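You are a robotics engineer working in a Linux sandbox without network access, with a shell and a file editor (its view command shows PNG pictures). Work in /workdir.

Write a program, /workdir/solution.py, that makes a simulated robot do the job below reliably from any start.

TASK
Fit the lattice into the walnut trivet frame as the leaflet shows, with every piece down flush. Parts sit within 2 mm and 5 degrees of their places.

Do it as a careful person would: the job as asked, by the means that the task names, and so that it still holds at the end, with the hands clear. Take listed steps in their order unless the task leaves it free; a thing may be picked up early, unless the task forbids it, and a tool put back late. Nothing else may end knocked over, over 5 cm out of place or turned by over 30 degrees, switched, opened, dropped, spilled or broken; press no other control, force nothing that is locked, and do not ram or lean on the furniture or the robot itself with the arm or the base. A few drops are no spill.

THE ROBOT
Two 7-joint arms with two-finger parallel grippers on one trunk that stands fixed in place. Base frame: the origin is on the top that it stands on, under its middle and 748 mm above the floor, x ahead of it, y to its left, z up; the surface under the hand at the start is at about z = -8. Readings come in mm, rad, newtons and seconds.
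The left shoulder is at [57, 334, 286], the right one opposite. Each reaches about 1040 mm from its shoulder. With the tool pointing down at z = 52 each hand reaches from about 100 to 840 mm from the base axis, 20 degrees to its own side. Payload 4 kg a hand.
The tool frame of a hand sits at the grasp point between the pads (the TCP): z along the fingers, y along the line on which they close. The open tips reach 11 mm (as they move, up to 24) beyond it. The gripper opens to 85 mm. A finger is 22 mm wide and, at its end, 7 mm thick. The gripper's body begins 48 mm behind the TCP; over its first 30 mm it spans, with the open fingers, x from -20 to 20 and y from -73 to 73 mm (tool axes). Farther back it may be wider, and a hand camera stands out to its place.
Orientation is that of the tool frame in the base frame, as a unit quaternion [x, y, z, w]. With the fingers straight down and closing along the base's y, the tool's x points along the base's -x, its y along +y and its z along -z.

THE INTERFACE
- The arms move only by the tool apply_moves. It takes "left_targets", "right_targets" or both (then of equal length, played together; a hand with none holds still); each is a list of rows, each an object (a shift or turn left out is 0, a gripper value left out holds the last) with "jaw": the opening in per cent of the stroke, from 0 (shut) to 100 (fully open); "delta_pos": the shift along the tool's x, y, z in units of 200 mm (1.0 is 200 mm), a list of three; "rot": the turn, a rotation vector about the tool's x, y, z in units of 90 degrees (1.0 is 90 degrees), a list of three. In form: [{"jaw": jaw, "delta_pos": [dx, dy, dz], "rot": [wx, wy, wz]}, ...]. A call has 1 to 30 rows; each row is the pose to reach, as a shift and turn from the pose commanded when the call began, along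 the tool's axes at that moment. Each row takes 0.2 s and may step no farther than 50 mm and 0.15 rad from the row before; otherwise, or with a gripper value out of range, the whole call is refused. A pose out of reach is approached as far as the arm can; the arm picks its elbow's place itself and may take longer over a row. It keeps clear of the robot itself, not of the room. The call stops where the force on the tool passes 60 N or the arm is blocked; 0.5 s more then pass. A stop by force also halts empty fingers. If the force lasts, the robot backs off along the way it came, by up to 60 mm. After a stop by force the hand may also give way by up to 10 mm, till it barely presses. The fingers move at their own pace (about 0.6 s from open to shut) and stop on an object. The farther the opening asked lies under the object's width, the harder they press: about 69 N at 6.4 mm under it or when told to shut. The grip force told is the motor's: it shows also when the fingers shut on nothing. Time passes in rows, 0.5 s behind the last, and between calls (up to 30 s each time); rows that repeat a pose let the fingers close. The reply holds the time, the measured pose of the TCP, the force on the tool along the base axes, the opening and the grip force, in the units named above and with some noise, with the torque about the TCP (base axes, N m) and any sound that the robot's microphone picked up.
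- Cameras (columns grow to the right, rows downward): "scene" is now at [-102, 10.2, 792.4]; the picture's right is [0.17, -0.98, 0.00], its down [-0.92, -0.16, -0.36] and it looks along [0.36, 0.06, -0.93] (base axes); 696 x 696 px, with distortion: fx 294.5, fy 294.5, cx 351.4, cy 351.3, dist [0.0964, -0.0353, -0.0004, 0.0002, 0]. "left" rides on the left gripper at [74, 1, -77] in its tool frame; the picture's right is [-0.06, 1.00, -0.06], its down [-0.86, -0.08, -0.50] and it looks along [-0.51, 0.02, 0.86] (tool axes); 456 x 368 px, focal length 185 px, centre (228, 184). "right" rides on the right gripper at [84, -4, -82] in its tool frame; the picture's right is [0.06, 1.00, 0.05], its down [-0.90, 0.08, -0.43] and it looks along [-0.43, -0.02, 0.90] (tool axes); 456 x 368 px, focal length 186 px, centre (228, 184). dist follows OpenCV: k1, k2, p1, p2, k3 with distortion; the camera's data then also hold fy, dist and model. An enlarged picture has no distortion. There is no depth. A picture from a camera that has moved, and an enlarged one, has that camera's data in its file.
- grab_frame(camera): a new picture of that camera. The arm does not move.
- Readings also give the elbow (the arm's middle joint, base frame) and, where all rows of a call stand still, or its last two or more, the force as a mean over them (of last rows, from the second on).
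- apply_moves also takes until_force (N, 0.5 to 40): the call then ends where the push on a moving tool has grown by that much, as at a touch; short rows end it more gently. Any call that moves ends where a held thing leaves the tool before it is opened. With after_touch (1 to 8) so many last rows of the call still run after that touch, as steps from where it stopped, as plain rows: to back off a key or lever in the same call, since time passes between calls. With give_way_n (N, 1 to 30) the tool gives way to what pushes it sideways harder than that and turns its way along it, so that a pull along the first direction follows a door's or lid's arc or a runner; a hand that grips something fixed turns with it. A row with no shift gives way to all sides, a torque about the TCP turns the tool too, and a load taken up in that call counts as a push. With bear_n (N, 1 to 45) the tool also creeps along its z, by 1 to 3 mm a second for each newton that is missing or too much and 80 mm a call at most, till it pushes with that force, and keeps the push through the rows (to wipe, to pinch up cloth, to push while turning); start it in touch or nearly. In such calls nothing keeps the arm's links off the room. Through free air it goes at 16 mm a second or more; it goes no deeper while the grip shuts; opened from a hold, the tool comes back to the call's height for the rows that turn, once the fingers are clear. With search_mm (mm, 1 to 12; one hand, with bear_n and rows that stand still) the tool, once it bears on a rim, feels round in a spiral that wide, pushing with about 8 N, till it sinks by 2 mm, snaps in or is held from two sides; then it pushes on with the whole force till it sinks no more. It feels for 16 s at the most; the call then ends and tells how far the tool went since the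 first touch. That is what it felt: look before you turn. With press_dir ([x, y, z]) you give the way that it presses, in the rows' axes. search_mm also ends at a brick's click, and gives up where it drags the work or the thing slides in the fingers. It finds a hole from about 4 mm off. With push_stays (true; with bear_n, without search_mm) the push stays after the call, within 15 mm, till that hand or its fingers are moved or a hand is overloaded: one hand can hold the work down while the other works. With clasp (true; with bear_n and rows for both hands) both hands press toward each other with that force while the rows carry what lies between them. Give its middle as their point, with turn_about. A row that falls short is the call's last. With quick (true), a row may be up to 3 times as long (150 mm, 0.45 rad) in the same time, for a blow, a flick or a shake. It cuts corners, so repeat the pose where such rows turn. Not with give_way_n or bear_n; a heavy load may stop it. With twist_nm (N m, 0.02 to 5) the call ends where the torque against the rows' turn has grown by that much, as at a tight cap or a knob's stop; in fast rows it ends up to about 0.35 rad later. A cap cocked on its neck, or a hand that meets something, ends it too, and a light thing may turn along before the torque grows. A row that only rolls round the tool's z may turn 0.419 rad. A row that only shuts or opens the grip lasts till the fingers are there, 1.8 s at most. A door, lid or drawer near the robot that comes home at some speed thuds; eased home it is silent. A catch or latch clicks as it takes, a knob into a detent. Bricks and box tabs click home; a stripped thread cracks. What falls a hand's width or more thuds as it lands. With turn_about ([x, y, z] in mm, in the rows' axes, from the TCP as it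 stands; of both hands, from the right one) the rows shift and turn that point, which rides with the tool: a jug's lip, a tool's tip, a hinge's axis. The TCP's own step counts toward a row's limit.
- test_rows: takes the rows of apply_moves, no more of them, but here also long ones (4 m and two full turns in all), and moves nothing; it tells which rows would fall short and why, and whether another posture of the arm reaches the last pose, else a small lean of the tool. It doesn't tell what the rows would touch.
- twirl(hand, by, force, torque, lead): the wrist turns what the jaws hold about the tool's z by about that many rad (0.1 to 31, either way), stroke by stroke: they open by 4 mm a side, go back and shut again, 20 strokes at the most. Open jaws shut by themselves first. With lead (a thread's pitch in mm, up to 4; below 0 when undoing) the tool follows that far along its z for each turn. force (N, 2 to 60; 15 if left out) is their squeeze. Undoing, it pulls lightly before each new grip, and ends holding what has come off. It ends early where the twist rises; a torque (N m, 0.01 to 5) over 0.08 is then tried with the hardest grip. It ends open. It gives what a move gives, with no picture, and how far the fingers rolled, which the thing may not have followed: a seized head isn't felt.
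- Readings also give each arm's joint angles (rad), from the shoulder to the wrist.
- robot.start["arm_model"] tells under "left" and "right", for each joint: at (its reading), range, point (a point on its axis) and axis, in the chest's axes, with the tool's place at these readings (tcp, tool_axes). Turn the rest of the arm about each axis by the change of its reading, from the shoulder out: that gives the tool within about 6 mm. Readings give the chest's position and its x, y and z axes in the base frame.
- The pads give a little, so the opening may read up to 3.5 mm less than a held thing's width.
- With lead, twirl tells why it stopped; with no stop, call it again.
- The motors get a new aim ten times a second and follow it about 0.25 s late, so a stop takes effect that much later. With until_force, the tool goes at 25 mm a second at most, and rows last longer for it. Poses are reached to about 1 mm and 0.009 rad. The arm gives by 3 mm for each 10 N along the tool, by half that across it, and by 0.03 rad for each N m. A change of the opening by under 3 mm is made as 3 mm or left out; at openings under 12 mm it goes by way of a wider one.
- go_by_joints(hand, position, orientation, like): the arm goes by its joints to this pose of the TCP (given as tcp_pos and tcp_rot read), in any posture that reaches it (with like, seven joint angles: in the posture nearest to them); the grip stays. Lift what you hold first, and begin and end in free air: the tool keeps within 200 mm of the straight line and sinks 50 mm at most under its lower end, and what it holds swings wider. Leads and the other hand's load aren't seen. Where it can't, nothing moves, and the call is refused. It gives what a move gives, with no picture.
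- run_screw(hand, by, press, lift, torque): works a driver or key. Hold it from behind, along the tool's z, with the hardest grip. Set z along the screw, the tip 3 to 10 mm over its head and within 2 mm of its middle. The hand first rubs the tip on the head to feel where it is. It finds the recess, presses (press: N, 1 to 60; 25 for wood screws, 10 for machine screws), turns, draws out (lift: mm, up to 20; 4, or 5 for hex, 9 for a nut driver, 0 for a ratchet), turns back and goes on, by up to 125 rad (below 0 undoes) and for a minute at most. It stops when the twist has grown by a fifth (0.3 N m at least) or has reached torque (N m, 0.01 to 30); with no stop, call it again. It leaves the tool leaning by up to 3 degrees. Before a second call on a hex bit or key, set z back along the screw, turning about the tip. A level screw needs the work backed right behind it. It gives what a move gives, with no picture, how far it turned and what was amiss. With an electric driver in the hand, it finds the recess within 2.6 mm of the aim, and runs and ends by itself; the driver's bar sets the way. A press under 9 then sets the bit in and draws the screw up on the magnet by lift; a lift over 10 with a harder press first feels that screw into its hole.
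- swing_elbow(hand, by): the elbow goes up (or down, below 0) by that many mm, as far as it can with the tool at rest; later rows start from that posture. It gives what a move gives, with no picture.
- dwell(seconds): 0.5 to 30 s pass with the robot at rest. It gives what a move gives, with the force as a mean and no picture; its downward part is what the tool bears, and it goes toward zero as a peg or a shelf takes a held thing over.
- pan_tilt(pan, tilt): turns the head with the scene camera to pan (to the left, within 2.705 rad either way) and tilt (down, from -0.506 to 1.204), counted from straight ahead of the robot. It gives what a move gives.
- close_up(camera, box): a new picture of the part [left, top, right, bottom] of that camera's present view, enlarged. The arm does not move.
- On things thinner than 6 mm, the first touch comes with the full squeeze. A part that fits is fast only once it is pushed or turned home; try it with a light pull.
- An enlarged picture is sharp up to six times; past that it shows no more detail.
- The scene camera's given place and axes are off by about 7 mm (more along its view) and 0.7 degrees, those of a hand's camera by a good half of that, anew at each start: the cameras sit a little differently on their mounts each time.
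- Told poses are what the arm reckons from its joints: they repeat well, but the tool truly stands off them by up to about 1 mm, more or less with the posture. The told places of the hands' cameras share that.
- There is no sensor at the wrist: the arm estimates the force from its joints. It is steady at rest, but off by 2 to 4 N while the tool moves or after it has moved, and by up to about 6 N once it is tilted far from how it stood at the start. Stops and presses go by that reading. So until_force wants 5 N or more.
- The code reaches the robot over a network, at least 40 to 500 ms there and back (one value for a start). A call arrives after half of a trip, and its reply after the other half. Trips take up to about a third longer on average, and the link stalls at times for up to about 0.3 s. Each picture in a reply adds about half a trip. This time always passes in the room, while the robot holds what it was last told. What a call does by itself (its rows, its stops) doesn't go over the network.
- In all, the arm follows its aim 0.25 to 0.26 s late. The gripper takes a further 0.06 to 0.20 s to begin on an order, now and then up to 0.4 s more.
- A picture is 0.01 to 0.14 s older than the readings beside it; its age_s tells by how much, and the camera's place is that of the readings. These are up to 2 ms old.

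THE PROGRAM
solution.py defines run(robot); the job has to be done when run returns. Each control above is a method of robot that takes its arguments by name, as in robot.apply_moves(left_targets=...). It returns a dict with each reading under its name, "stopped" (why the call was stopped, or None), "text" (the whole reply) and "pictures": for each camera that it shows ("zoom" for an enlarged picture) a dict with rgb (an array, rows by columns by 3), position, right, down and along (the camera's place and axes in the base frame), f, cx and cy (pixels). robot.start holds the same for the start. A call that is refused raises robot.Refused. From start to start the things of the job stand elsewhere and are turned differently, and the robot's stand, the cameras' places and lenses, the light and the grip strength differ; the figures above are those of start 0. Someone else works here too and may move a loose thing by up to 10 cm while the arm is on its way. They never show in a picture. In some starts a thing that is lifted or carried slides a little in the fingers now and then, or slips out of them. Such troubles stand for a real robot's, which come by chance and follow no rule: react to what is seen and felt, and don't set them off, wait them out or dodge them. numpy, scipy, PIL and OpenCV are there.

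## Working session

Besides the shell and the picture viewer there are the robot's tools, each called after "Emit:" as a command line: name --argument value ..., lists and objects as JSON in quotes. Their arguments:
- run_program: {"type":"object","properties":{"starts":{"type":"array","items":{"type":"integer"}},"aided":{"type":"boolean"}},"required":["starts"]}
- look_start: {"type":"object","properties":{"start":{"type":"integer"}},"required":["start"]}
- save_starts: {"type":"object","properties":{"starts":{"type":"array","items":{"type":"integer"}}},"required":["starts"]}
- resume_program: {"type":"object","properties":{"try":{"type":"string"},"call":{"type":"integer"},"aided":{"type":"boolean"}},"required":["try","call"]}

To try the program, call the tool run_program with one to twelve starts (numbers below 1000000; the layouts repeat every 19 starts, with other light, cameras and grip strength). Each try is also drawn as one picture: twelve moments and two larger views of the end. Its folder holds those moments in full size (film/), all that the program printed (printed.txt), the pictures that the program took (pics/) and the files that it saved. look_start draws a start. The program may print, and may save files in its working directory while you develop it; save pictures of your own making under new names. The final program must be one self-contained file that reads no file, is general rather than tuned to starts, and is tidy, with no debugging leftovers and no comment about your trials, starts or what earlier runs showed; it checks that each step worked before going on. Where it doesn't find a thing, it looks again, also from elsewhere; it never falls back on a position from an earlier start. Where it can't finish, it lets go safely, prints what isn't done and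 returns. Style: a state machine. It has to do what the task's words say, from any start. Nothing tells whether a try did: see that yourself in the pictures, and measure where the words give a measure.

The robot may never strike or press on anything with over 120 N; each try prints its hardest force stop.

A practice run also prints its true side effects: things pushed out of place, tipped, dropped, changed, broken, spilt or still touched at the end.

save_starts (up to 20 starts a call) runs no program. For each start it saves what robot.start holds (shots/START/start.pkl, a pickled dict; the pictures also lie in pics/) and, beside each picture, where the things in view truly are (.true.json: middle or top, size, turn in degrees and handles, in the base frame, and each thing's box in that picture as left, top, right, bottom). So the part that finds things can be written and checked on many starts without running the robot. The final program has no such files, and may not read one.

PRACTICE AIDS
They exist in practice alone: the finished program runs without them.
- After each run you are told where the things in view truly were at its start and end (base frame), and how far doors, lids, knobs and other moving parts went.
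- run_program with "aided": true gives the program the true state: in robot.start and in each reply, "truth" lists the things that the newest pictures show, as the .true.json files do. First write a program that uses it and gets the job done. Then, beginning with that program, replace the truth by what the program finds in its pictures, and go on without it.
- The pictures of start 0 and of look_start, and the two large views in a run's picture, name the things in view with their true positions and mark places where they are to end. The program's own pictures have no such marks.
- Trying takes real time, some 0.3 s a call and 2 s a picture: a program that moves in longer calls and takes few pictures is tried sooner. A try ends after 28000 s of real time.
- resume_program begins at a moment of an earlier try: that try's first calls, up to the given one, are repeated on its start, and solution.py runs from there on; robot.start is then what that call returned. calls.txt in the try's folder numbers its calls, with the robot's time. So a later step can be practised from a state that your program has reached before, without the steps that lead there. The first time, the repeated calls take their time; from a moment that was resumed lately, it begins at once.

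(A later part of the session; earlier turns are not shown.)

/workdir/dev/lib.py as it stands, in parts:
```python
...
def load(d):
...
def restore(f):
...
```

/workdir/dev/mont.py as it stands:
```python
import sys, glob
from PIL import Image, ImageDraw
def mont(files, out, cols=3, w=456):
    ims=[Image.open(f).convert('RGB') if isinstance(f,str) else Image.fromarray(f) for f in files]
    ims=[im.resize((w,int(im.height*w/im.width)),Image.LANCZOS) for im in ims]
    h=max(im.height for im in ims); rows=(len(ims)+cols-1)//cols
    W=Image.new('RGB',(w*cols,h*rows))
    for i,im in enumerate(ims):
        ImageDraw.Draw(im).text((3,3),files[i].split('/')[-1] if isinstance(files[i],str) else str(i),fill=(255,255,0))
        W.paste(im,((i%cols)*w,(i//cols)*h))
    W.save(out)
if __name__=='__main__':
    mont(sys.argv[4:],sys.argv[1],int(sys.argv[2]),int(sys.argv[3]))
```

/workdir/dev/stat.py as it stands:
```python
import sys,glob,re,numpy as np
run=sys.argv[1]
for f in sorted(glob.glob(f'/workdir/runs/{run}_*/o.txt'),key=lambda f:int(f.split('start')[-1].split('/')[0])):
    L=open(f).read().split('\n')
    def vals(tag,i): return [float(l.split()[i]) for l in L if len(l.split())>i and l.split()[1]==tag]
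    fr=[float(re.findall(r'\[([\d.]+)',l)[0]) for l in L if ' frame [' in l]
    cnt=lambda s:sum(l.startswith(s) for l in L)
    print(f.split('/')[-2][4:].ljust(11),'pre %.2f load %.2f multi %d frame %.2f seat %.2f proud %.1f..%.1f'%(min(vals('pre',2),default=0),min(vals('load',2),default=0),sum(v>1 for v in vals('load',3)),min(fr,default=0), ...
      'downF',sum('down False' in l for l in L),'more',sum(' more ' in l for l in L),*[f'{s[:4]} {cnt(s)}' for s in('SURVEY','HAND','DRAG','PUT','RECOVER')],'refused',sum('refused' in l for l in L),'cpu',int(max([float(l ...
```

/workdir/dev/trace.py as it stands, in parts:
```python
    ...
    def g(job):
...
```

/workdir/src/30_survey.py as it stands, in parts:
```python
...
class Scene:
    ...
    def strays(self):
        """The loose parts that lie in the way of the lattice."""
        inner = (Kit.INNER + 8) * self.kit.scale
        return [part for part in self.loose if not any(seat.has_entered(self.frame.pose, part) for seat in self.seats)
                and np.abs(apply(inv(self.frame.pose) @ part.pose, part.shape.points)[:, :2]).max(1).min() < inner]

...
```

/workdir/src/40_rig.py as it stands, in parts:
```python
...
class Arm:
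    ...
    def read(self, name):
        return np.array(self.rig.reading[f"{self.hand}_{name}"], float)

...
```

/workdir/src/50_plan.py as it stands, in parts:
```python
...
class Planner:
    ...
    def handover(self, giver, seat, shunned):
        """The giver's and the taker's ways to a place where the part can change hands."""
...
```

```bash
cd /workdir && python3 dev/stat.py 012; grep -n -B8 -A8 PUT_DOWN runs/012_start23/o.txt | cut -c1-220; grep -h -A1 " touch " runs/012_*/o.txt | cut -c1-120 | head -60
```

```text
start1      pre 0.85 load 0.78 multi 0 frame 0.70 seat 0.81 proud -1.0..0.2 downF 0 more 0 SURV 2 HAND 0 DRAG 0 PUT 0 RECO 0 refused 0 cpu 15
start2      pre 0.77 load 0.73 multi 1 frame 0.72 seat 0.79 proud -0.8..0.2 downF 0 more 0 SURV 2 HAND 0 DRAG 0 PUT 0 RECO 0 refused 0 cpu 13
start3      pre 0.77 load 0.77 multi 0 frame 0.76 seat 0.80 proud -0.5..0.5 downF 0 more 0 SURV 3 HAND 1 DRAG 0 PUT 0 RECO 1 refused 0 cpu 15
start4      pre 0.84 load 0.76 multi 0 frame 0.66 seat 0.81 proud -0.2..0.9 downF 0 more 0 SURV 3 HAND 0 DRAG 0 PUT 0 RECO 1 refused 0 cpu 8
start5      pre 0.76 load 0.70 multi 2 frame 0.61 seat 0.78 proud -1.2..0.3 downF 0 more 0 SURV 5 HAND 4 DRAG 0 PUT 0 RECO 3 refused 0 cpu 18
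start6      pre 0.78 load 0.75 multi 0 frame 0.67 seat 0.79 proud -1.1..-0.3 downF 0 more 0 SURV 3 HAND 5 DRAG 1 PUT 0 RECO 1 refused 4 cpu 17
start7      pre 0.73 load 0.70 multi 2 frame 0.72 seat 0.77 proud -1.4..0.7 downF 0 more 0 SURV 3 HAND 1 DRAG 0 PUT 0 RECO 1 refused 0 cpu 18
start8      pre 0.83 load 0.75 multi 0 frame 0.65 seat 0.76 proud -0.3..0.5 downF 0 more 2 SURV 6 HAND 6 DRAG 1 PUT 0 RECO 4 refused 5 cpu 52
start19     pre 0.83 load 0.73 multi 0 frame 0.67 seat 0.78 proud -0.4..0.7 downF 0 more 0 SURV 2 HAND 0 DRAG 0 PUT 0 RECO 0 refused 0 cpu 8
start22     pre 0.77 load 0.73 multi 1 frame 0.73 seat 0.76 proud -2.6..-1.3 downF 0 more 0 SURV 4 HAND 2 DRAG 0 PUT 0 RECO 2 refused 1 cpu 19
start23     pre 0.73 load 0.76 multi 0 frame 0.64 seat 0.78 proud 0.1..1.3 downF 0 more 0 SURV 4 HAND 0 DRAG 0 PUT 1 RECO 1 refused 0 cpu 13
start27     pre 0.84 load 0.74 multi 1 frame 0.72 seat 0.76 proud -0.7..-0.1 downF 1 more 0 SURV 3 HAND 2 DRAG 1 PUT 0 RECO 0 refused 0 cpu 17
8-CHOOSE t=91
9-  -> far lower strip left [430. 169.  12.] cost 0.1 off 0 lean -0 w 6 open 20
10-  cpu 13
11-PICK t=91
12-  003 pre 0.91 <0.4 0.6 0.4|-0.6 0.1 -0.1> F [-1.  1.  1.] w 19.6
13-  004 at <0.4 0.3 0.0|-0.1 -0.1 -0.2> F [-1.  1.  0.] w 19.6
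14-INSPECT t=152
15-  005 load 0.85 1 <-0.2 -0.6 0.3|-0.1 -0.2 -0.1> F [-2.  1.  0.] w 5.5
16:PUT_DOWN t=152
17-SURVEY t=166
18-  006 survey [0.8  0.76 0.86] 11 F [-2.  2. -0.] w 84.7
19-  parts r[ 203 -168    3] s[379 405   3] s[333 167  12] s[215 147   3] c[ 270 -419    3] c[ 174 -362    3] s[382 168  12] c[ 396 -248    3] r[ 463 -456   11] c[ 499 -161   14] c[363  16   4]
20-  cpu 8
21-CHOOSE t=173
22-  -> far lower strip right [333. 167.  12.] cost 0.2 off 0 lean 0 w 6 open 20
23-PICK t=173
24-  008 pre 0.87 <0.9 0.4 -0.3|-0.6 -0.1 -0.0> F [-1. -2. -0.] w 20.0
  009 touch <0.1 0.1 2.7|0.0 -0.2 0.2> F [-1.  1.  0.] w 33.1
  010 at <0.3 0.1 1.4|0.0 -0.2 0.2> F [-3.  2. -1.] w 33.1
--
  024 touch <0.0 0.4 2.2|-0.1 -0.1 -0.2> F [ 1. -0.  1.] w 32.8
  025 at <-0.3 0.4 1.5|-0.1 -0.1 -0.2> F [ 1.  0. -1.] w 32.8
--
  029 touch <-0.0 -0.1 1.9|0.1 0.1 -0.2> F [ 0. -1.  1.] w 33.5
  030 at <0.2 0.1 1.6|0.1 0.1 -0.2> F [ 0. -0. -1.] w 33.5
--
  081 touch <-0.2 0.1 1.9|0.2 0.0 -0.1> F [0. 0. 2.] w 32.0
  082 at <-0.2 0.1 1.9|0.2 0.0 -0.1> F [ 1. -0.  1.] w 32.0
--
  099 touch <-0.3 -0.0 1.8|0.0 0.3 -0.0> F [-2.  1.  3.] w 32.8
  100 at <-0.3 -0.1 1.7|0.0 0.3 -0.0> F [-1.  1.  1.] w 32.8
--
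  018 touch <0.4 0.2 1.2|0.1 0.3 -0.1> F [ 0. -0.  2.] w 33.3
  019 at <-0.5 0.0 1.2|0.2 0.0 -0.1> F [ 1. -0. -1.] w 33.3
--
  038 touch <0.2 -0.0 3.3|-0.0 -0.0 -0.1> F [ 0. -0. -1.] w 33.8
  039 at <0.1 -0.2 1.3|-0.0 -0.0 -0.1> F [-2.  0. -1.] w 33.8
--
  085 touch <0.3 -0.4 1.2|0.2 0.0 0.2> F [-2. -1.  3.] w 33.8
  086 at <-0.1 -0.2 0.2|0.2 0.2 0.2> F [-2. -0.  1.] w 33.8
--
  099 touch <-0.0 -0.5 1.5|0.1 0.1 0.4> F [-0.  1.  2.] w 27.0
  100 at <-0.2 -0.4 0.7|0.0 0.2 0.4> F [-1.  0. -1.] w 27.0
--
  113 touch <-1.1 0.3 -0.4|0.0 -0.1 -0.0> F [-1. -2. -0.] w 34.6
  114 at <-1.5 0.3 -2.1|0.0 -0.1 -0.0> F [-1. -2. -2.] w 34.6
--
  118 touch <0.2 0.1 0.8|-0.3 0.4 -0.1> F [-2. -2.  4.] w 33.4
  119 at <0.3 0.1 0.8|-0.2 0.3 -0.1> F [-0. -2.  1.] w 33.4
--
  044 touch <0.1 0.1 1.5|0.1 0.1 -0.0> F [ 0. -1.  2.] w 33.9
  045 at <0.1 0.2 1.5|-0.0 0.2 -0.0> F [ 0. -2.  1.] w 33.9
--
  076 touch <0.1 0.1 1.2|0.2 -0.1 0.1> F [-0.  1.  3.] w 33.9
  077 at <-0.0 -0.1 0.1|0.3 -0.0 0.1> F [-1.  1.  0.] w 33.9
--
  090 touch <0.1 -0.2 1.3|0.0 0.1 0.0> F [2. 0. 2.] w 33.9
  091 at <0.2 0.1 1.4|-0.1 0.1 0.0> F [2. 0. 1.] w 33.9
--
  110 touch <0.3 0.3 1.9|0.2 0.1 -0.2> F [-2.  0.  5.] w 34.3
  111 at <0.2 0.3 1.9|0.3 -0.1 -0.2> F [-2. -0.  2.] w 34.3
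--
  014 touch <0.1 0.1 1.1|0.1 -0.2 -0.1> F [ 0. -1.  5.] w 33.9
  015 at <0.1 0.1 1.1|0.1 -0.2 -0.1> F [ 1. -1.  2.] w 33.9
--
  018 touch <0.2 0.9 0.6|-0.1 0.1 -0.1> F [ 0. -2.  4.] w 31.5
  019 at <0.2 0.4 0.6|-0.1 0.1 -0.1> F [ 0. -2.  2.] w 31.5
--
  084 touch <0.2 -0.2 1.0|-0.3 -0.1 0.0> F [0. 2. 3.] w 31.9
  085 at <0.2 -0.2 1.0|-0.3 -0.1 0.0> F [1. 1. 1.] w 31.9
--
  094 touch <0.4 -0.2 0.4|0.3 0.1 -0.1> F [2. 0. 5.] w 32.3
  095 at <0.4 -0.2 0.3|0.3 0.1 -0.1> F [2. 0. 3.] w 32.3
--
  114 touch <0.5 0.5 0.7|-0.2 0.1 0.1> F [ 1. -3.  4.] w 31.5
  115 at <0.1 0.2 0.7|-0.2 0.1 0.1> F [ 2. -3.  3.] w 31.5
--
```

```bash
cd /workdir && cat src/20_view.py src/25_fit.py
```

```text
# ---------------------------------------------------------------- pictures

@dataclass(eq=False)
class View:
    """A pinhole picture. told is the camera's pose as read, pose the corrected one."""
    camera: str
    told: np.ndarray
    pose: np.ndarray
    f: float
    centre: np.ndarray
    rgb: np.ndarray
    blockers: list = field(default_factory=list)

    def project(self, points):
        """Pixels and depths."""
        local = (np.asarray(points) - self.pose[:3, 3]) @ self.pose[:3, :3]
        depth = np.maximum(local[..., 2], 1.0)
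        return self.f * local[..., :2] / depth[..., None] + self.centre, depth

    def on_level(self, pixels, z):
        """Where the pixels' rays meet the height z."""
        flat = (np.asarray(pixels, float) - self.centre) / self.f
        rays = flat @ self.pose[:3, :2].T + self.pose[:3, 2]
        return self.pose[:3, 3] + rays * ((z - self.pose[2, 3]) / np.minimum(rays[..., 2], -1e-3))[..., None]

    def shows(self, pixels, margin=3):
        return ((pixels >= margin) & (pixels < np.array(self.rgb.shape[1::-1]) - 1 - margin)).all(-1)


class Camera:
    """Takes enlarged pictures of a place, joined from several where one is too coarse."""

    MAX_ZOOM = 6.0

    def __init__(self, robot, name):
        picture = robot.start["pictures"][name]
        self.robot, self.name = robot, name
        self.size = np.array(picture["rgb"].shape[1::-1], float)
        self.f, self.centre = picture["f"], np.array([picture["cx"], picture["cy"]])
        self.radial = picture.get("dist", (0, 0))[:2]
        self.correction = np.eye(4)

    @staticmethod
    def pose_of(picture):
        axes = np.array([picture["right"], picture["down"], picture["along"]]).T
        return pose(picture["position"], Rotation.from_matrix(axes).as_matrix())

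    @staticmethod
    def centre_of(picture):
        return np.array([picture["cx"], picture["cy"]]) - 0.5

    def pixels(self, flat):
        r2 = np.minimum((flat ** 2).sum(-1, keepdims=True), 2.0)
        return self.f * flat * (1 + self.radial[0] * r2 + self.radial[1] * r2 ** 2) + self.centre

    def tile(self, low, high):
        corners = self.pixels(np.array(list(itertools.product(*zip(low, high)))))
        box = np.clip([corners.min(0), corners.max(0)], 0, self.size)
        return self.robot.close_up(camera=self.name, box=box.ravel().tolist())["pictures"]["zoom"]

    def look(self, told, points, grain):
        """A view that holds the points, at about grain mm a pixel."""
        local = apply(inv(told @ self.correction), points)
        depth = np.maximum(local[:, 2], 30.0)
        flat = local[:, :2] / depth[:, None]
        first, last = -self.centre / self.f, (self.size - self.centre) / self.f
        least = self.size / self.f / self.MAX_ZOOM
        low, high = np.clip(flat.min(0), first, last), np.clip(flat.max(0), first, last)
        span = np.maximum(high - low, least)
        low = np.clip((low + high - span) / 2, first, last - span)
        f = min(np.median(depth) / grain, self.MAX_ZOOM * self.f)
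        count = np.maximum(np.round(span * f / self.size + 0.2), 1).astype(int)
        step, lap = span / count, 0.02 * (count.max() > 1)
        tiles = [self.tile(low + step * (np.array(i) - lap), low + step * (np.array(i) + 1 + lap))
                 for i in np.ndindex(*count)]
        rgb, f, centre = tiles[0]["rgb"], tiles[0]["f"], self.centre_of(tiles[0])
        if len(tiles) > 1:
            centre = -low * f - 3
            rgb = self.join(tiles, f, centre, (span * f).astype(int) - 6)
        told = self.pose_of(tiles[0])
        return View(self.name, told, told @ self.correction, f, centre, np.ascontiguousarray(rgb, np.uint8))

    def join(self, tiles, f, centre, size):
        """Blends tiles into one picture, evening out their exposures where they overlap."""
        total = np.zeros((size[1], size[0], 3), np.float32)
        weight = np.zeros((size[1], size[0], 1), np.float32)
        for tile in tiles:
            k = f / tile["f"]
            origin = centre - k * self.centre_of(tile)
            low = np.maximum(np.ceil(origin), 0).astype(int)
            high = np.minimum(origin + k * (self.size - 1) + 1, size).astype(int)
            rgb = cv2.warpAffine(np.float32(tile["rgb"]), np.c_[k * np.eye(2), origin - low], tuple(high - low),
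                                 flags=cv2.INTER_CUBIC, borderMode=cv2.BORDER_REPLICATE)
            area = np.s_[low[1]:high[1], low[0]:high[0]]
            shared = weight[area][..., 0] > 0
            if shared.any():
                before = total[area][shared] / weight[area][shared]
                rgb *= np.clip(np.median((before + 1) / (np.abs(rgb[shared]) + 1), axis=0), 0.6, 1.6)
            ramps = [np.minimum(np.arange(n) + 1, n - np.arange(n)).clip(0, 30) for n in rgb.shape[:2]]
            feather = np.float32(np.outer(*ramps))[..., None]
            total[area] += rgb * feather
            weight[area] += feather
        total /= np.maximum(weight, 1e-6)
        return np.clip(total * min(1.0, 255 / max(np.percentile(total[::8, ::8], 99.8), 1)), 0, 255)
# ---------------------------------------------------------------- fitting shapes to pictures

CONTRAST = np.float32([[0.33, 0.33, 0.33], [1.2, -1.2, 0.0], [0.4, 0.4, -0.8]]).T


class Outline:
    """The edge points of a body that one view shows, and the picture's edges near them."""

    def __init__(self, view, body, others=()):
        self.view, shape = view, body.shape
        eye, points = view.pose[:3, 3], apply(body.pose, shape.points)
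        rays = unit(apply(inv(body.pose), eye) - shape.points)
        facing = np.einsum("nkj,nj->nk", shape.normals, rays)
        seen = (facing.max(1) > 0.08) & (np.abs((shape.tangents * rays).sum(1)) < 0.9)
        seen = np.flatnonzero(seen & view.shows(view.project(points)[0], 5))
        seen = seen[~body.hides(points[seen], eye)]
        for other in (*others, *view.blockers):
            seen = seen[~other.hides(points[seen] + 2.5 * unit(eye - points[seen]), eye)]
        self.points, self.tangents = shape.points[seen], shape.tangents[seen]
        self.outer = facing[seen].min(1) <= 0.08
        self.outward = shape.normals[seen].sum(1) * self.outer[:, None]

    def place(self, body_pose, scale=1.0):
        self.world = apply(body_pose, self.points * scale)
        self.pixels, self.depth = self.view.project(self.world)
        along = unit(self.view.project(self.world + self.tangents @ body_pose[:3, :3].T)[0] - self.pixels)
        self.along, self.across = along, along[:, ::-1] * (1, -1)
        self.grain = np.median(self.depth) / self.view.f

    def strengths(self, reach):
        """Offsets (pixels) across the edges, and the picture's contrast at each of them."""
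        step = max(0.7, reach / self.grain / 24)
        offsets = step * np.arange(-(n := int(max(reach / self.grain, 2.0) / step) + 4), n + 1)
        line = self.pixels[:, None] + offsets[None, :, None] * self.across[:, None]
        colours = sum(np.float32(cv2.remap(self.view.rgb, np.float32(line + t * self.along[:, None]), None,
                                           cv2.INTER_LINEAR, borderMode=cv2.BORDER_REPLICATE))
                      for t in np.linspace(-1, 1, 5) * max(2.0, 0.8 / self.grain))
        slope = ndimage.gaussian_filter1d(colours, 1.1, axis=1, order=1)
        slope /= ndimage.uniform_filter1d(colours, 15, axis=1) + 75
        return offsets[3:-3], 4 * np.linalg.norm(slope @ CONTRAST, axis=2)[:, 3:-3]

    def align(self, reach, angle=0.0):
        """Aims at the shift and turn of the whole outline that meets the most edges."""
        offsets, strength = self.strengths(1.5 * reach)
        strength = np.pad(np.sqrt(np.minimum(strength, 0.5)), ((0, 0), (1, 1)), "mean")
        radial = self.pixels - self.pixels.mean(0)
        lever = radial[:, 0] * self.across[:, 1] - radial[:, 1] * self.across[:, 0]
        shifts = offsets[np.abs(offsets) <= max(reach / self.grain, 1.5)]
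        turns = np.linspace(-angle, angle, 9 if angle else 1)
        moves = np.array(list(itertools.product(shifts, shifts, turns))) @ np.c_[self.across, lever].T
        index = np.clip(np.rint((moves - offsets[0]) / (offsets[1] - offsets[0])) + 1, 0, len(offsets) + 1)
        best = strength[np.arange(len(lever)), index.astype(int)].sum(1).argmax()
        self.targets, self.trust = self.pixels + moves[best][:, None] * self.across, np.ones(len(lever))

    def snap(self, reach):
        """Aims each point at the clearest edge near it."""
        offsets, strength = self.strengths(reach)
        before, here, after = strength[:, :-2], strength[:, 1:-1], strength[:, 2:]
        merit = np.where((here > before) & (here >= after), np.sqrt(here), 0)
        best = (merit * np.exp(-(offsets[1:-1] / offsets[-1]) ** 2)).argmax(1)
        before, here, after, merit = (a[np.arange(len(best)), best] for a in (before, here, after, merit))
        fine = np.clip(0.5 * (after - before) / np.maximum(2 * here - before - after, 1e-6), -0.5, 0.5)
        self.targets = self.pixels + (offsets[best + 1] + fine * (offsets[1] - offsets[0]))[:, None] * self.across
        self.trust = np.clip((merit ** 2 - 0.03) / 0.15, 0, 1)

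    def errors(self):
        """How far (mm) each point is from its aim, and how that changes as the point moves."""
        flat = (self.pixels - self.view.centre) / self.view.f
        slope = np.c_[self.across, -(self.across * flat).sum(1)] @ self.view.pose[:3, :3].T
        return ((self.targets - self.pixels) * self.across).sum(1) * self.depth / self.view.f, slope

    def support(self):
        """For each point, how well (0 to 1) an edge of the picture bears it out."""
        self.snap(1.5)
        return self.trust * np.exp(-(self.errors()[0] / (0.45 + 0.6 * self.grain)) ** 2)


def nudge(twist):
    return pose(twist[:3], rot(twist[3:6]))


def spread(mm, degrees):
    return np.r_[np.broadcast_to(mm, 3), np.radians(np.broadcast_to(degrees, 3))]


def twist_slopes(frame, points, slope):
    return np.c_[slope @ frame[:3, :3], np.cross(points - frame[:3, 3], slope) @ frame[:3, :3]]


FIXED = spread(1e-3, 1e-4)


class Fit:
    """Moves a body, the views and the cameras' mounts, each within its doubt, till the edges agree."""

    def __init__(self, body, views, doubt, others=(), view_doubt=spread(0.3, 0.04), mount_doubt=FIXED,
                 scale_doubt=1e-6):
        self.start, self.body, self.others = body, body, others
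        self.origins = [view.pose for view in views]
        self.views = [replace(view) for view in views]
        self.cameras = sorted({view.camera for view in views})
        view_doubts = np.broadcast_to(view_doubt, (len(views), 6)).ravel()
        self.doubt = np.r_[doubt, scale_doubt, view_doubts, np.tile(mount_doubt, len(self.cameras))]
        self.x = np.zeros(len(self.doubt))
        self.trace()

    def view_slots(self, view):
        own = 7 + 6 * self.views.index(view)
        mount = 7 + 6 * (len(self.views) + self.cameras.index(view.camera))
        return np.arange(own, own + 6), np.arange(mount, mount + 6)

    def mount(self, camera):
        return nudge(self.x[7 + 6 * (len(self.views) + self.cameras.index(camera)):])

    def trace(self):
        outlines = [Outline(view, self.body, self.others) for view in self.views]
        self.outlines = [outline for outline in outlines if len(outline.points) >= 6]
        self.update()

    def update(self):
        self.body, self.scale = self.start.at(self.start.pose @ nudge(self.x)), 1 + self.x[6]
        for view, origin in zip(self.views, self.origins):
            own, mount = self.view_slots(view)
            view.pose = origin @ nudge(self.x[own] + self.x[mount])
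        for outline in self.outlines:
            outline.place(self.body.pose, self.scale)

    def solve(self, tolerance):
        matrix, vector = np.diag(self.doubt ** -2), -self.x * self.doubt ** -2
        for outline in self.outlines:
            error, slope = outline.errors()
            eye = -twist_slopes(outline.view.pose, outline.world, slope)
            size = (slope * (outline.world - self.body.centre)).sum(1)
            jac = np.c_[twist_slopes(self.body.pose, outline.world, slope), size, eye, eye]
            slots = np.concatenate([np.arange(7), *self.view_slots(outline.view)])
            weight = outline.trust * np.where(outline.outer, 1.0, 0.4) / (0.2 + outline.grain) ** 2
            weight /= (1 + (error / max(tolerance, 0.8 * outline.grain)) ** 2) ** 2
            # A light thing looks a little wider on a dark ground; such widening must not count as nearness.
            swell = np.sign((slope @ self.body.pose[:3, :3] * outline.outward).sum(1))
            swell = np.c_[swell, swell * outline.points[:, 0] / self.body.shape.half[0]]
            pull = jac - swell @ np.linalg.solve(swell.T * weight @ swell + 4 * np.eye(2), swell.T * weight @ jac)
            matrix[np.ix_(slots, slots)] += pull.T * weight @ jac
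            vector[slots] += pull.T * weight @ error
        self.x += np.linalg.solve(matrix, vector)
        self.update()

    def align(self, reach, degrees=0.0):
        for outline in self.outlines:
            outline.align(reach, np.radians(degrees))
        for tolerance in (100.0, reach, reach / 2):
            self.solve(tolerance)
        self.trace()
        return self

    def follow(self, view_poses):
        """Takes the edges from where each view, registered by itself, has the body."""
        for outline in self.outlines:
            registered = replace(outline.view, pose=view_poses[self.views.index(outline.view)])
            outline.targets, outline.trust = registered.project(outline.world)[0], np.ones(len(outline.world))
        for tolerance in (100.0, 100.0, 10.0):
            self.solve(tolerance)
        self.trace()
        return self

    def refine(self, *reaches):
        for reach in reaches:
            for outline in self.outlines:
                outline.snap(reach)
            for share in (1.0, 0.6, 0.4):
                self.solve(reach * share)
        return self

    def supports(self):
        """For each view that shows the body, the share of its outline that the picture bears out."""
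        return [np.average(o.support(), weights=np.where(o.outer, 1.0, 0.2)) for o in self.outlines]

    def support(self):
        return float(np.average(self.supports(), weights=[len(o.points) for o in self.outlines])) \
            if self.outlines else 0.0


def register(view, body, reach, others=()):
    """The best fit of a view to a body, from starts at several distances."""
    fits = []
    step = 0.012 * (body.centre - view.pose[:3, 3])
    for k in (0, 1, -1, 2, -2, 3, -3, 4, -4, 5, -5)[:11 if reach > 5 else 3]:
        start = body.at(pose(k * step) @ body.pose)
        fit = Fit(start, [view], spread(15, (1, 1, 5)), others, view_doubt=FIXED)
        fit.align(reach, min(3.0, reach / 4)).refine(3, 2, 1.2, 0.8, 0.6)
        fits.append((fit.support(), body.pose @ inv(fit.body.pose) @ view.pose))
        if fits[-1][0] > 0.68:
            break
    return max(fits, key=lambda item: item[0])


class Plan:
    """A top view of the work area; rows run along the base's y, columns along its x."""

    LOW, HIGH = np.array([-180.0, -860.0]), np.array([820.0, 860.0])

    def __init__(self, grain):
        self.grain = grain
        self.size = tuple(((self.HIGH - self.LOW) / grain).astype(int).tolist())

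    def to_pixels(self, view, z):
        lens = np.array([[view.f, 0, view.centre[0]], [0, view.f, view.centre[1]], [0, 0, 1]])
        level = np.array([[self.grain, 0, self.LOW[0]], [0, self.grain, self.LOW[1]], [0, 0, z], [0, 0, 1]])
        return lens @ inv(view.pose)[:3] @ level

    def warp(self, view, image, z):
        return cv2.warpPerspective(image, self.to_pixels(view, z), self.size, flags=cv2.INTER_LINEAR | cv2.WARP_INVERSE_MAP)

    def unwarp(self, view, image, z):
        return cv2.warpPerspective(image, self.to_pixels(view, z), view.rgb.shape[1::-1])

    def place(self, column, row):
        return self.LOW + self.grain * np.stack([column, row], -1)

    def match(self, image, pattern, radius, yaws, method=cv2.TM_CCOEFF_NORMED):
        """Score, place and yaw at which pattern(x, y) fits the top view best."""
        n = int(radius / self.grain)
        y, x = np.mgrid[-n:n + 1, -n:n + 1] * self.grain
        found = []
        for yaw in yaws:
            c, s = np.cos(yaw), np.sin(yaw)
            scores = cv2.matchTemplate(image, np.float32(pattern(c * x + s * y, c * y - s * x)), method)
            _, score, _, (column, row) = cv2.minMaxLoc(scores)
            found.append((score, self.place(column + n, row + n), yaw))
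        return max(found, key=lambda item: item[0])


def find_frame(view):
    """The frame's rough pose and size: a dark square in a rim of light wood. None if it isn't in view."""
    plan, rim = Plan(3.0), Kit.FRAME_HEIGHT + Kit.BOARD_HEIGHT
    rgb = np.float32(plan.warp(view, cv2.blur(view.rgb, (3, 3)), Kit.BOARD_HEIGHT))
    warmth = np.clip(rgb[..., 0] - rgb[..., 2], 0, 70) + np.random.default_rng(0).random(rgb.shape[:2], np.float32)
    found = []
    for scale in (0.91, 0.955, 1.0, 1.045, 1.09):
        def pattern(x, y):
            return np.interp(np.maximum(abs(x), abs(y)) / scale,
                             (Kit.OUTER, Kit.OUTER + 4, Kit.BOARD - 2, Kit.BOARD + 2), (0.3, 1, 1, 0))
        found.append((*plan.match(warmth, pattern, 165, np.radians(np.arange(-135, -45, 3))), scale))
    score, place, yaw, scale = max(found, key=lambda item: item[0])
    if score < 0.4:
        return None
    return pose((*place, rim * scale - 6)) @ turn(yaw * EZ), scale


def fit_jig(frame_pose, scale, views):
    """Fits the frame in its jig, its size and the cameras' mounts to the views."""
    jig = Body(Kit(scale).jig, frame_pose)
    fit = Fit(jig, views, spread((15, 15, 6), (0.01, 0.01, 5)), (), spread(0.5, 0.06), spread(5, 0.6), 0.05)
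    return fit.follow([register(view, jig, 18)[1] for view in views]).refine(1.5, 1.0, 0.7)
```

```bash
cd /workdir && head -20 runs/012_start23/o.txt | cut -c1-260; ls runs/012_start23 | head -30; cat > /tmp/a.py <<'E'
exec(open('/workdir/dev/lib.py').read())
job,D=restore('/workdir/runs/012_start23/n002_scene.pkl')
print(job.scene.frame.pose, [(p.kind,p.centre) for p in job.scene.strays()])
S=pickle.load(open('/workdir/runs/012_start23/start.pkl','rb'))
for t in S['truth']: print(t['name'],t.get('centre'),t.get('turn'))
E
python3 /tmp/a.py
```

```text
FIND_FRAME t=0
CALIBRATE t=20
  000 cal [0.79 0.77 0.86 0.82 0.79 0.82 0.84 0.92 0.88] 0.97 <373.9 -82.5 28.4|-0.0 -0.0 -86.3> F [-2.  1.  1.] w 85.1
SURVEY t=91
  001 survey [0.8  0.77 0.87] 11 F [-2.  1.  1.] w 85.1
  parts r[ 203 -168    3] s[215 147   3] s[333 167  12] c[ 270 -419    3] c[ 174 -362    3] s[382 168  12] c[ 396 -248    3] s[430 169  12] r[ 463 -456   11] c[ 499 -161   14] c[376  17   9]
  cpu 8
CHOOSE t=91
  -> far lower strip left [430. 169.  12.] cost 0.1 off 0 lean -0 w 6 open 20
  cpu 13
PICK t=91
  003 pre 0.91 <0.4 0.6 0.4|-0.6 0.1 -0.1> F [-1.  1.  1.] w 19.6
  004 at <0.4 0.3 0.0|-0.1 -0.1 -0.2> F [-1.  1.  0.] w 19.6
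INSPECT t=152
  005 load 0.85 1 <-0.2 -0.6 0.3|-0.1 -0.2 -0.1> F [-2.  1.  0.] w 5.5
PUT_DOWN t=152
SURVEY t=166
  006 survey [0.8  0.76 0.86] 11 F [-2.  2. -0.] w 84.7
  parts r[ 203 -168    3] s[379 405   3] s[333 167  12] s[215 147   3] c[ 270 -419    3] c[ 174 -362    3] s[382 168  12] c[ 396 -248    3] r[ 463 -456   11] c[ 499 -161   14] c[363  16   4]
  cpu 8
calls.txt
end.pkl
film
film.png
n000_cal.jpg
n000_cal.pkl
n001_survey.jpg
n001_survey.pkl
n002_scene.pkl
n003_pre.jpg
n003_pre.pkl
n005_load.jpg
n005_load.pkl
n006_survey.jpg
n006_survey.pkl
n007_scene.pkl
n008_pre.jpg
n008_pre.pkl
n010_load.jpg
n010_load.pkl
n011_frame.jpg
n011_frame.pkl
n012_load.jpg
n012_load.pkl
n016_frame.jpg
n016_frame.pkl
n017_seated.jpg
n017_seated.pkl
n018_pre.jpg
n018_pre.pkl
[[  0.06   1.     0.   373.92]
 [ -1.     0.06   0.   -82.52]
 [  0.    -0.     1.    28.38]
 [  0.     0.     0.     1.  ]] [('cherry', array([376.35,  16.84,   9.43]))]
long lattice strip [215.0, 147.0, 3.0] None
long lattice strip [333.0, 167.0, 12.0] None
long lattice strip [382.0, 168.0, 12.0] None
long lattice strip [430.0, 169.0, 12.0] None
cherry corner brace [174.0, -363.0, 3.0] None
cherry corner brace [499.0, -161.0, 15.0] None
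cherry corner brace [396.0, -249.0, 3.0] None
cherry corner brace [270.0, -419.0, 3.0] None
red notched brace [203.0, -168.0, 3.0] None
red notched brace [463.0, -457.0, 12.0] None
trivet leaflet [653.0, 16.0, 131.0] None
brace holder [404.0, -414.0, 2.0] None
walnut trivet frame [374.0, -83.0, 17.0] None
strip holder [358.0, 167.0, 2.0] None
```

```bash
cd /workdir && grep -n -B7 -A9 "refused" runs/012_start6/o.txt | cut -c1-260 | head -60; echo ------; grep -n -B3 -A3 "refused" runs/012_start8/o.txt runs/012_start22/o.txt -h | cut -c1-260 | head -50; echo; grep -n -B6 -A6 "no clear" runs/012_start7/o.txt | cut -c1-200; cat src/10_kin.py
```

```text
149-  089 pre 0.83 <0.1 0.2 0.0|0.5 0.0 0.0> F [ 1.  1. -0.] w 33.9
150-  090 touch <0.1 -0.2 1.3|0.0 0.1 0.0> F [2. 0. 2.] w 33.9
151-  091 at <0.2 0.1 1.4|-0.1 0.1 0.0> F [2. 0. 1.] w 33.9
152-INSPECT t=646
153-  092 load 0.78 1 <0.1 -0.5 0.3|0.5 -0.2 0.1> F [ 1. -1.  0.] w 20.3
154-HAND_OVER t=646
155-  093 meet <499.6 -185.1 93.9|46.7 -7.0 15.8> <6.2 -0.0 26.1|178.5 -0.0 -23.5> <-31.0 21.3 -0.2|0.1 -126.6 127.7> F [ 1. -1.  0.] w 20.3
156:    refused go_by_joints it found no way there; nothing moved
157:    refused go_by_joints it found no way there; nothing moved
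158:    refused go_by_joints it found no way there; nothing moved
159:    refused go_by_joints it found no way there; nothing moved
160-  !! Setback('the left arm has no clear way') 
161-RECOVER t=646
162-INSPECT t=652
163-  094 load 0.76 1 <-0.2 -0.1 0.0|0.3 0.0 0.1> F [ 1.  1. -1.] w 20.3
164-HAND_OVER t=652
165-  095 meet <507.1 -80.1 93.9|8.0 -168.7 -59.5> <6.2 -0.0 -26.1|-0.0 -15.0 0.0> <-30.8 21.5 -0.4|-0.1 -126.2 128.0> F [ 1.  1. -1.] w 20.3
166-  096 load 0.76 1 <-1.7 0.3 -0.1|-0.0 -0.3 -0.4> F [-0. -1. -2.] w 20.3
167-  097 both [-0.4 -0.2 -1.1] F [ 0. -0.  1.] w 6.2
168-INSPECT t=690
------
46-INSPECT t=311
47-  024 load 0.85 1 <-0.1 -0.2 -0.1|-0.1 0.1 0.0> F [ 2. -2.  1.] w 5.7
48-INSERT t=311
49:    refused go_by_joints it found no way there; nothing moved
50-  025 frame [0.87 0.71 0.77] <-0.2 -0.1 0.1|-0.0 -0.0 -0.0> F [ 1. -2.  0.] w 5.7
51-  026 load 0.84 1 <-0.1 0.1 0.1|0.2 -0.1 0.2> F [ 1. -2.  0.] w 5.7
52-  027 down True <-0.0 -0.0 -0.5|0.0 0.0 0.0> <-0.0 0.2 -0.2|0.0 -0.1 0.2> F [ 1. -1.  1.] w 5.7
--
232-  130 load 0.76 1 <-0.4 0.4 0.1|-0.2 -0.0 -0.3> F [ 1. -1. -1.] w 17.5
233-HAND_OVER t=1121
234-  131 meet <499.6 -185.1 86.6|46.4 -7.1 15.0> <13.2 0.0 24.8|-0.0 -165.0 -0.0> <-25.4 19.9 0.3|0.3 -127.3 127.2> F [ 1. -1. -1.] w 17.5
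235:    refused go_by_joints it found no way there; nothing moved
236:    refused go_by_joints it found no way there; nothing moved
237:    refused go_by_joints it found no way there; nothing moved
238:    refused go_by_joints it found no way there; nothing moved
239-  !! Setback('the left arm has no clear way') 
240-RECOVER t=1125
241-INSPECT t=1125
--
65-  031 load 0.90 1 <0.5 -0.2 0.3|-0.3 -0.1 0.1> F [-0. -0. -4.] w 19.6
66-HAND_OVER t=356
67-  032 meet <451.5 -107.3 90.9|-47.5 -4.1 -18.6> <0.0 -0.0 23.7|-180.0 0.0 0.0> <45.4 -20.2 -0.4|-0.0 126.9 127.4> F [-0. -0. -4.] w 19.6
68:    refused go_by_joints it found no way there; nothing moved
69-  033 load 0.84 1 <-0.5 1.0 0.2|-0.2 -0.0 0.0> F [-1. -0. -0.] w 19.6
70-  034 both [-1.   0.2 -0.8] F [-3.  0.  1.] w 6.0
71-INSPECT t=401

156-  090 press <0.4 -0.9 -0.4|0.0 0.3 0.3> F [-2. -7. 23.] w 0.0
157-  091 frame [0.79 0.74] <0.2 -0.3 0.6|0.1 -0.1 0.1> F [2. 1. 1.] w 0.0
158-  092 seated 0.77 -0.21 <0.5 0.0 0.1|-0.0 -0.0 -0.1> F [2. 1. 1.] w 0.0
159-CHOOSE t=569
160-  -> near right corner brace left [  63. -128.    3.] cost 0.6 off 0 lean -15 w 6 open 20
161-PICK t=569
162:  !! Setback('the left arm has no clear way') 
163-RECOVER t=585
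164-SURVEY t=585
165-  093 survey [0.76 0.76 0.77] 1 F [ 2. -0.  1.] w 85.0
166-  parts c[  63 -127    3]
167-  cpu 18
168-CHOOSE t=587
# ---------------------------------------------------------------- arm kinematics

class Kinematics:
    """Forward and inverse kinematics of one arm, for many postures at once."""

    def __init__(self, start, hand):
        model = start["arm_model"][hand]
        chest = pose(start["chest position"], np.array(start["chest axes"]).T)
        self.at = np.array(model["at"])
        self.limits = np.array(model["range"])
        self.points = apply(chest, model["point"])
        self.axes = unit(np.array(model["axis"]) @ chest[:3, :3].T)
        self.tool = pose(start[hand + "_tcp_pos"], Rotation.from_quat(start[hand + "_tcp_rot"]).as_matrix())
        self.cross = np.array([np.cross(np.eye(3), axis) for axis in self.axes])

    def forward(self, q):
        """Tool poses, and each joint's point and axis."""
        q = np.atleast_2d(q) - self.at
        r, t = np.tile(np.eye(3), (len(q), 1, 1)), np.zeros((len(q), 3))
        points, axes = [], []
        for angle, point, axis, k in zip(q.T[:, :, None, None], self.points, self.axes, self.cross):
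            points.append(r @ point + t)
            axes.append(r @ axis)
            r = r @ (np.eye(3) + np.sin(angle) * k + (1 - np.cos(angle)) * (k @ k))
            t = points[-1] - r @ point
        tools = np.tile(np.eye(4), (len(q), 1, 1))
        tools[:, :3, :3], tools[:, :3, 3] = r, t
        return tools @ self.tool, np.stack(points, 1), np.stack(axes, 1)

    def solve(self, tools, seeds, hold_roll=False):
        """Postures near the seeds that reach the tool poses, and which of them do."""
        q = np.array(np.broadcast_to(seeds, (len(tools), 7)), float)
        miss = np.full(len(q), np.inf)
        for _ in range(25):
            busy = np.flatnonzero(miss > 0.2)
            if not len(busy):
                break
            now, points, axes = self.forward(q[busy])
            twist = rotvec(tools[busy, :3, :3] @ now[:, :3, :3].transpose(0, 2, 1))
            error = np.concatenate([tools[busy, :3, 3] - now[:, :3, 3], 300 * twist], 1)
            miss[busy] = np.linalg.norm(error, axis=1)
            jac = np.concatenate([np.cross(axes, now[:, None, :3, 3] - points), 300 * axes], 2)
            if hold_roll:
                jac[:, 2] = 0
            normal = jac.transpose(0, 2, 1) @ jac + 100 * np.eye(6)
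            step = (jac @ np.linalg.solve(normal, error[..., None]))[..., 0]
            q[busy] += step / np.maximum(1, np.abs(step).max(1, keepdims=True) / 0.5)
        q = (q + np.pi) % (2 * np.pi) - np.pi
        return q, (miss < 1) & (self.slack(q) > 0.02)

    def slack(self, q):
        return np.minimum(q - self.limits[:, 0], self.limits[:, 1] - q).min(-1)

    def postures(self, tools, roll):
        """Elbow-up postures for the tool poses, with the upper arm rolled as given."""
        wrist = tools @ np.append(apply(inv(self.tool), self.points[5]), 1)
        out = wrist[:, :3] - self.points[0]
        seeds = np.tile([0, 0.5, roll, 1.7, 0, 1.0, 0], (len(tools), 1))
        reached = self.forward(seeds[0])[1][0, 5] - self.points[0]
        seeds[:, 0] = self.axes[0, 2] * (np.arctan2(out[:, 1], out[:, 0]) - np.arctan2(reached[1], reached[0]))
        rest = self.forward(seeds)[0][:, :3, :3].transpose(0, 2, 1) @ tools[:, :3, :3]
        spin = np.arctan2(rest[:, 1, 0] - rest[:, 0, 1], rest[:, 0, 0] + rest[:, 1, 1])
        seeds[:, 6] = spin * (self.axes[6] @ self.tool[:3, 2])
        return self.solve(tools, seeds, hold_roll=True)
```

```bash
cd /workdir && cat > /tmp/a.py <<'E'
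exec(open('/workdir/dev/lib.py').read())
import re
for f in sorted(glob.glob('/workdir/runs/012_*/o.txt')):
    L=open(f).read().split('\n')
    for i,l in enumerate(L):
        if ' meet ' in l:
            n=int(l.split()[0]); g=glob.glob(os.path.dirname(f)+'/n%03d_load.pkl'%(n-1))
            job,D=restore(g[0])
            ways=job.planner.handover(job.arm,job.seat,[])
            print(f.split('/')[-2],n,job.arm.hand,ways[0].target[:3,3].round(),ways[0].q,ways[1].q,'REFUSED' if 'refused' in L[i+1]+L[i+2] else '')
print(job.arm.kinematics.limits)
E
python3 /tmp/a.py
```

```text
012_start22 12 left [ 500. -185.   88.] [ 0.54  0.85 -0.04  1.61 -1.22  0.74 -2.66] [-0.27  0.66  0.05  1.82 -0.88  1.13  0.76] 
012_start22 32 right [369. 222.  83.] [ 1.28  0.71  0.07  1.79  1.2   0.45 -0.03] [-0.2   0.92  0.02  1.45 -0.45  1.64  1.42] REFUSED
012_start27 84 left [369. 222.  83.] [-0.33  0.57 -0.08  2.2  -0.9   0.76  0.79] [ 0.63  0.7   0.01  2.04 -1.89  0.76 -2.02] 
012_start27 102 right [ 500. -185.   87.] [-0.15  0.9  -0.02  1.5  -0.6   1.35  1.05] [ 0.6   0.64  0.01  1.88 -1.63  0.5   0.43] 
012_start3 21 right [ 451. -107.   90.] [-0.    0.87 -0.02  1.6  -0.61  1.32  1.1 ] [ 0.9   0.45  0.02  2.25 -0.19 -0.31 -1.41] 
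012_start5 41 right [482. 253.  96.] [ 0.61  1.14 -0.01  0.86 -0.88  1.1   0.31] [-0.49  0.46  0.05  2.28 -1.24  0.87 -1.96] 
012_start5 88 left [598. 217.  85.] [-0.24  0.99 -0.02  1.3  -0.83  1.25 -2.45] [ 0.6   0.78  0.04  1.55 -1.33  0.45 -2.7 ] 
012_start5 102 right [ 500. -185.   89.] [-0.1   1.   -0.02  1.27 -0.61  1.44 -2.71] [ 0.57  0.66  0.01  1.85 -1.58  0.51  0.38] 
012_start5 121 right [ 500. -185.   89.] [-0.17  0.83 -0.03  1.6  -0.71  1.21 -2.27] [ 0.6   0.64 -0.02  1.97 -1.85  0.48 -1.81] 
012_start6 47 left [ 435. -183.   89.] [ 0.66  0.73 -0.08  1.8  -1.39  0.35  2.8 ] [-0.15  1.05  0.01  1.17 -0.55  1.77  0.72] 
012_start6 79 right [ 222. -242.   85.] [-0.48  0.76 -0.05  2.24 -0.62  1.02 -1.82] [ 1.5   0.49 -0.01  2.05  1.46  0.37 -0.19] 
012_start6 93 left [ 500. -185.   94.] [ 0.8   0.75  0.04  1.89 -2.27  0.39 -1.84] [-0.22  0.78  0.03  1.51 -0.65  1.4   0.93] REFUSED
012_start6 95 left [ 500. -185.   94.] [ 0.79  0.75  0.04  1.89 -2.28  0.4  -1.83] [-0.22  0.79  0.03  1.5  -0.65  1.4   0.94] 
012_start6 113 right [ 451. -107.   97.] [-0.12  0.7  -0.06  2.06 -1.07  0.92  1.28] [ 0.45  0.56  0.04  1.95 -1.27  0.73  0.55] 
012_start7 17 left [ 338. -165.   87.] [1.29 0.63 0.03 2.17 1.98 0.55 2.08] [ 0.04  0.79  0.02  1.56 -0.42  1.52 -1.91] 
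012_start8 21 right [ 500. -185.   87.] [-0.15  0.87 -0.02  1.53 -0.56  1.36  0.86] [ 0.61  0.64 -0.03  1.92 -1.86  0.4  -2.56] 
012_start8 87 left [ 338. -165.   87.] [ 0.62  0.75 -0.05  1.99 -1.7   0.64  0.51] [-0.26  0.56  0.06  2.1  -0.77  1.13 -2.26] 
012_start8 97 left [ 453. -225.   87.] [ 0.97  0.78  0.01  1.95  0.11 -0.45 -1.25] [-0.27  0.7   0.03  1.64 -0.58  1.33  1.1 ] 
012_start8 117 right [ 500. -185.   87.] [-0.26  0.77 -0.05  1.87 -0.89  1.01  1.24] [ 0.53  0.7   0.02  1.73 -1.29  0.66  0.46] 
012_start8 131 left [315. 257.  79.] [-0.44  0.58 -0.05  2.24 -0.57  0.86 -1.48] [ 1.33  0.66  0.    2.26 -0.37 -0.74  1.79] REFUSED
012_start8 133 left [ 500. -185.   87.] [ 0.78  0.77  0.04  1.87 -2.24  0.4  -1.85] [-0.21  0.8   0.03  1.49 -0.65  1.39 -2.22] 
[[-3.05  3.05]
 [-2.2   2.2 ]
 [-3.05  3.05]
 [ 0.03  2.53]
 [-3.05  3.05]
 [-2.04  2.04]
 [-3.05  3.05]]
```

```bash
cd /workdir && ls shots runs | tr '\n' ' '; ls dev; ls pics | head
```

```text
runs: 002_start0 004_start0 005_start0 006_start0 007_start3 007_start8 008_start0 008_start1 008_start2 008_start22 008_start23 008_start27 008_start3 008_start4 008_start5 008_start6 008_start7 008_start8 009_start0 010_start0 011_start0 012_start1 012_start19 012_start2 012_start22 012_start23 012_start27 012_start3 012_start4 012_start5 012_start6 012_start7 012_start8  shots: 0 1 19 2 22 25 3 38 4 44 5 6 7 8 basic.py
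build.sh
cal.pkl
collect.py
e1.py
gt.pkl
lib.py
mont.py
stat.py
t1.py
t2.py
t3.py
t4.py
t5.py
t6.py
t7.py
trace.py
leaf0.png
m.png
starts.png
```

View /workdir/pics/leaf0.png

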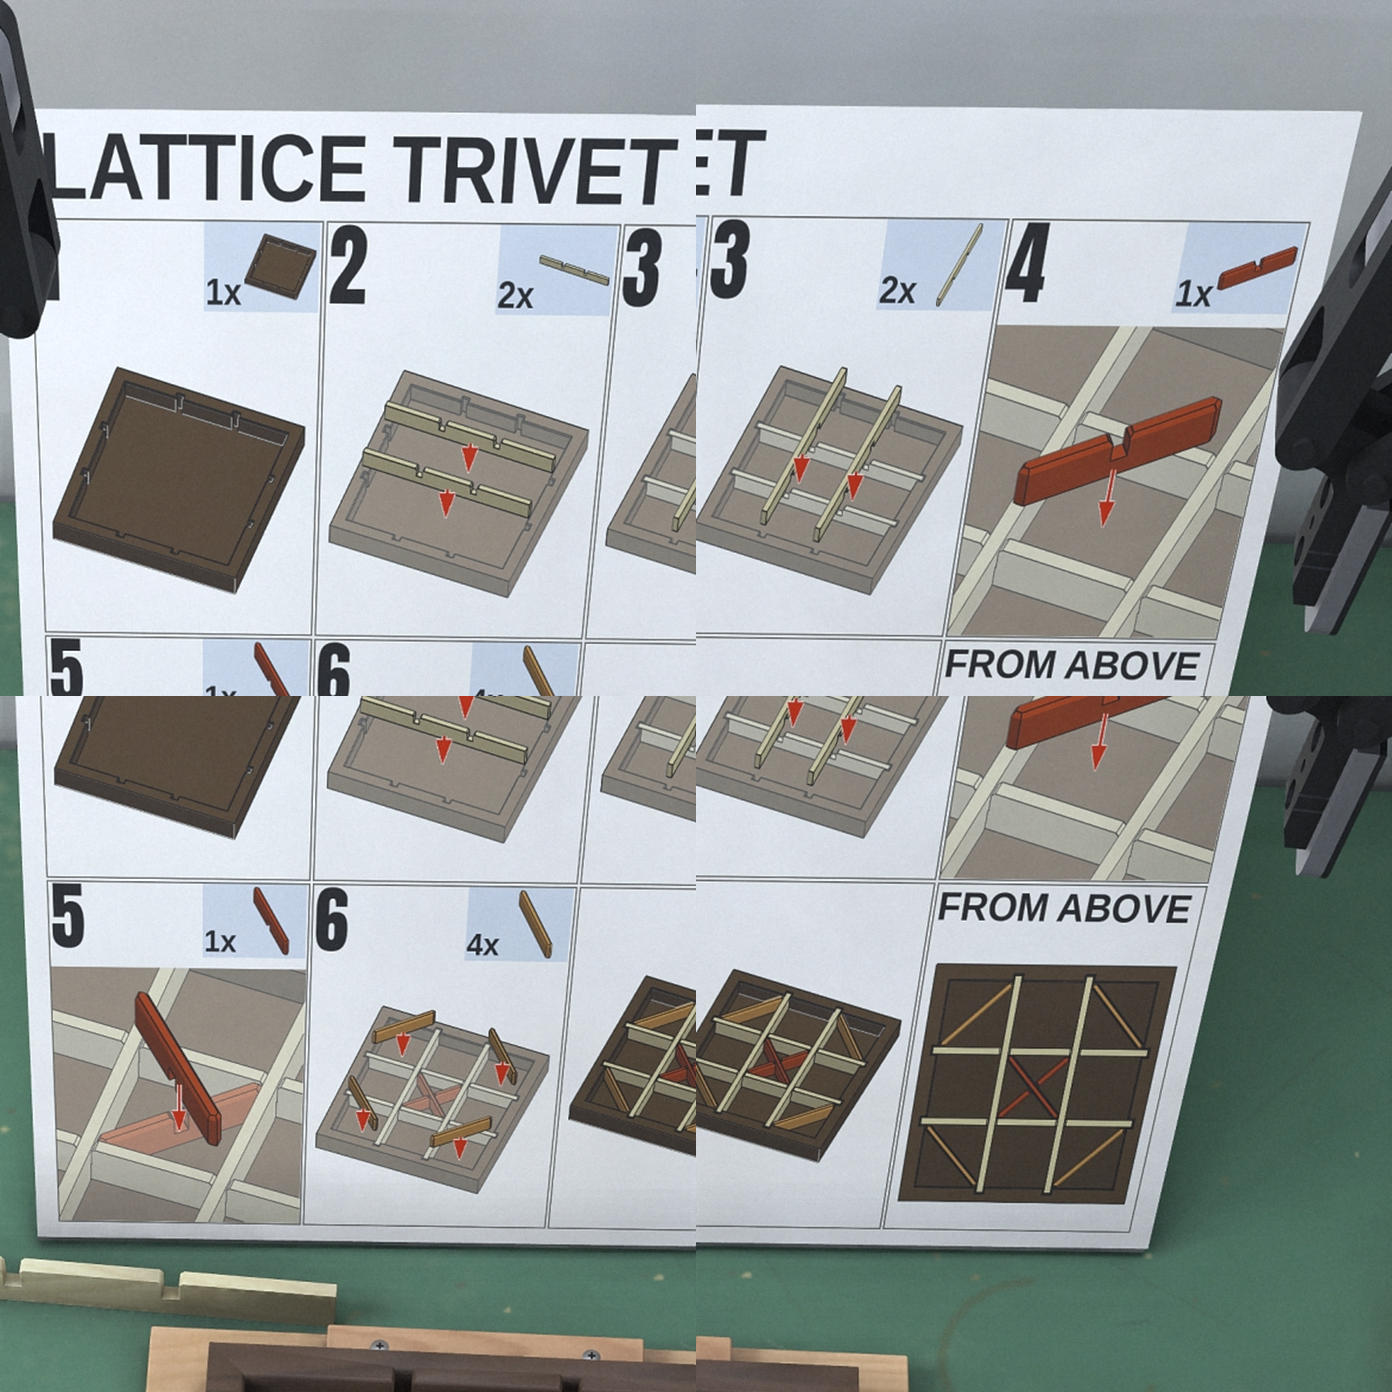

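Emit:
save_starts --starts '[1900,3801,5702,7603,9504,11405,13306,15207,17108,190000,380001,570002]'

```text
shots/1900: start.pkl, pics/000_scene.true.json, pics/000_right.true.json, pics/000_left.true.json
shots/3801: start.pkl, pics/000_scene.true.json, pics/000_right.true.json, pics/000_left.true.json
shots/5702: start.pkl, pics/000_scene.true.json, pics/000_right.true.json, pics/000_left.true.json
shots/7603: start.pkl, pics/000_scene.true.json, pics/000_right.true.json, pics/000_left.true.json
shots/9504: start.pkl, pics/000_scene.true.json, pics/000_right.true.json, pics/000_left.true.json
shots/11405: start.pkl, pics/000_scene.true.json, pics/000_right.true.json, pics/000_left.true.json
shots/13306: start.pkl, pics/000_scene.true.json, pics/000_right.true.json, pics/000_left.true.json
shots/15207: start.pkl, pics/000_scene.true.json, pics/000_right.true.json, pics/000_left.true.json
shots/17108: start.pkl, pics/000_scene.true.json, pics/000_right.true.json, pics/000_left.true.json
shots/190000: start.pkl, pics/000_scene.true.json, pics/000_right.true.json, pics/000_left.true.json
shots/380001: start.pkl, pics/000_scene.true.json, pics/000_right.true.json, pics/000_left.true.json
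shots/570002: start.pkl, pics/000_scene.true.json, pics/000_right.true.json, pics/000_left.true.json
```

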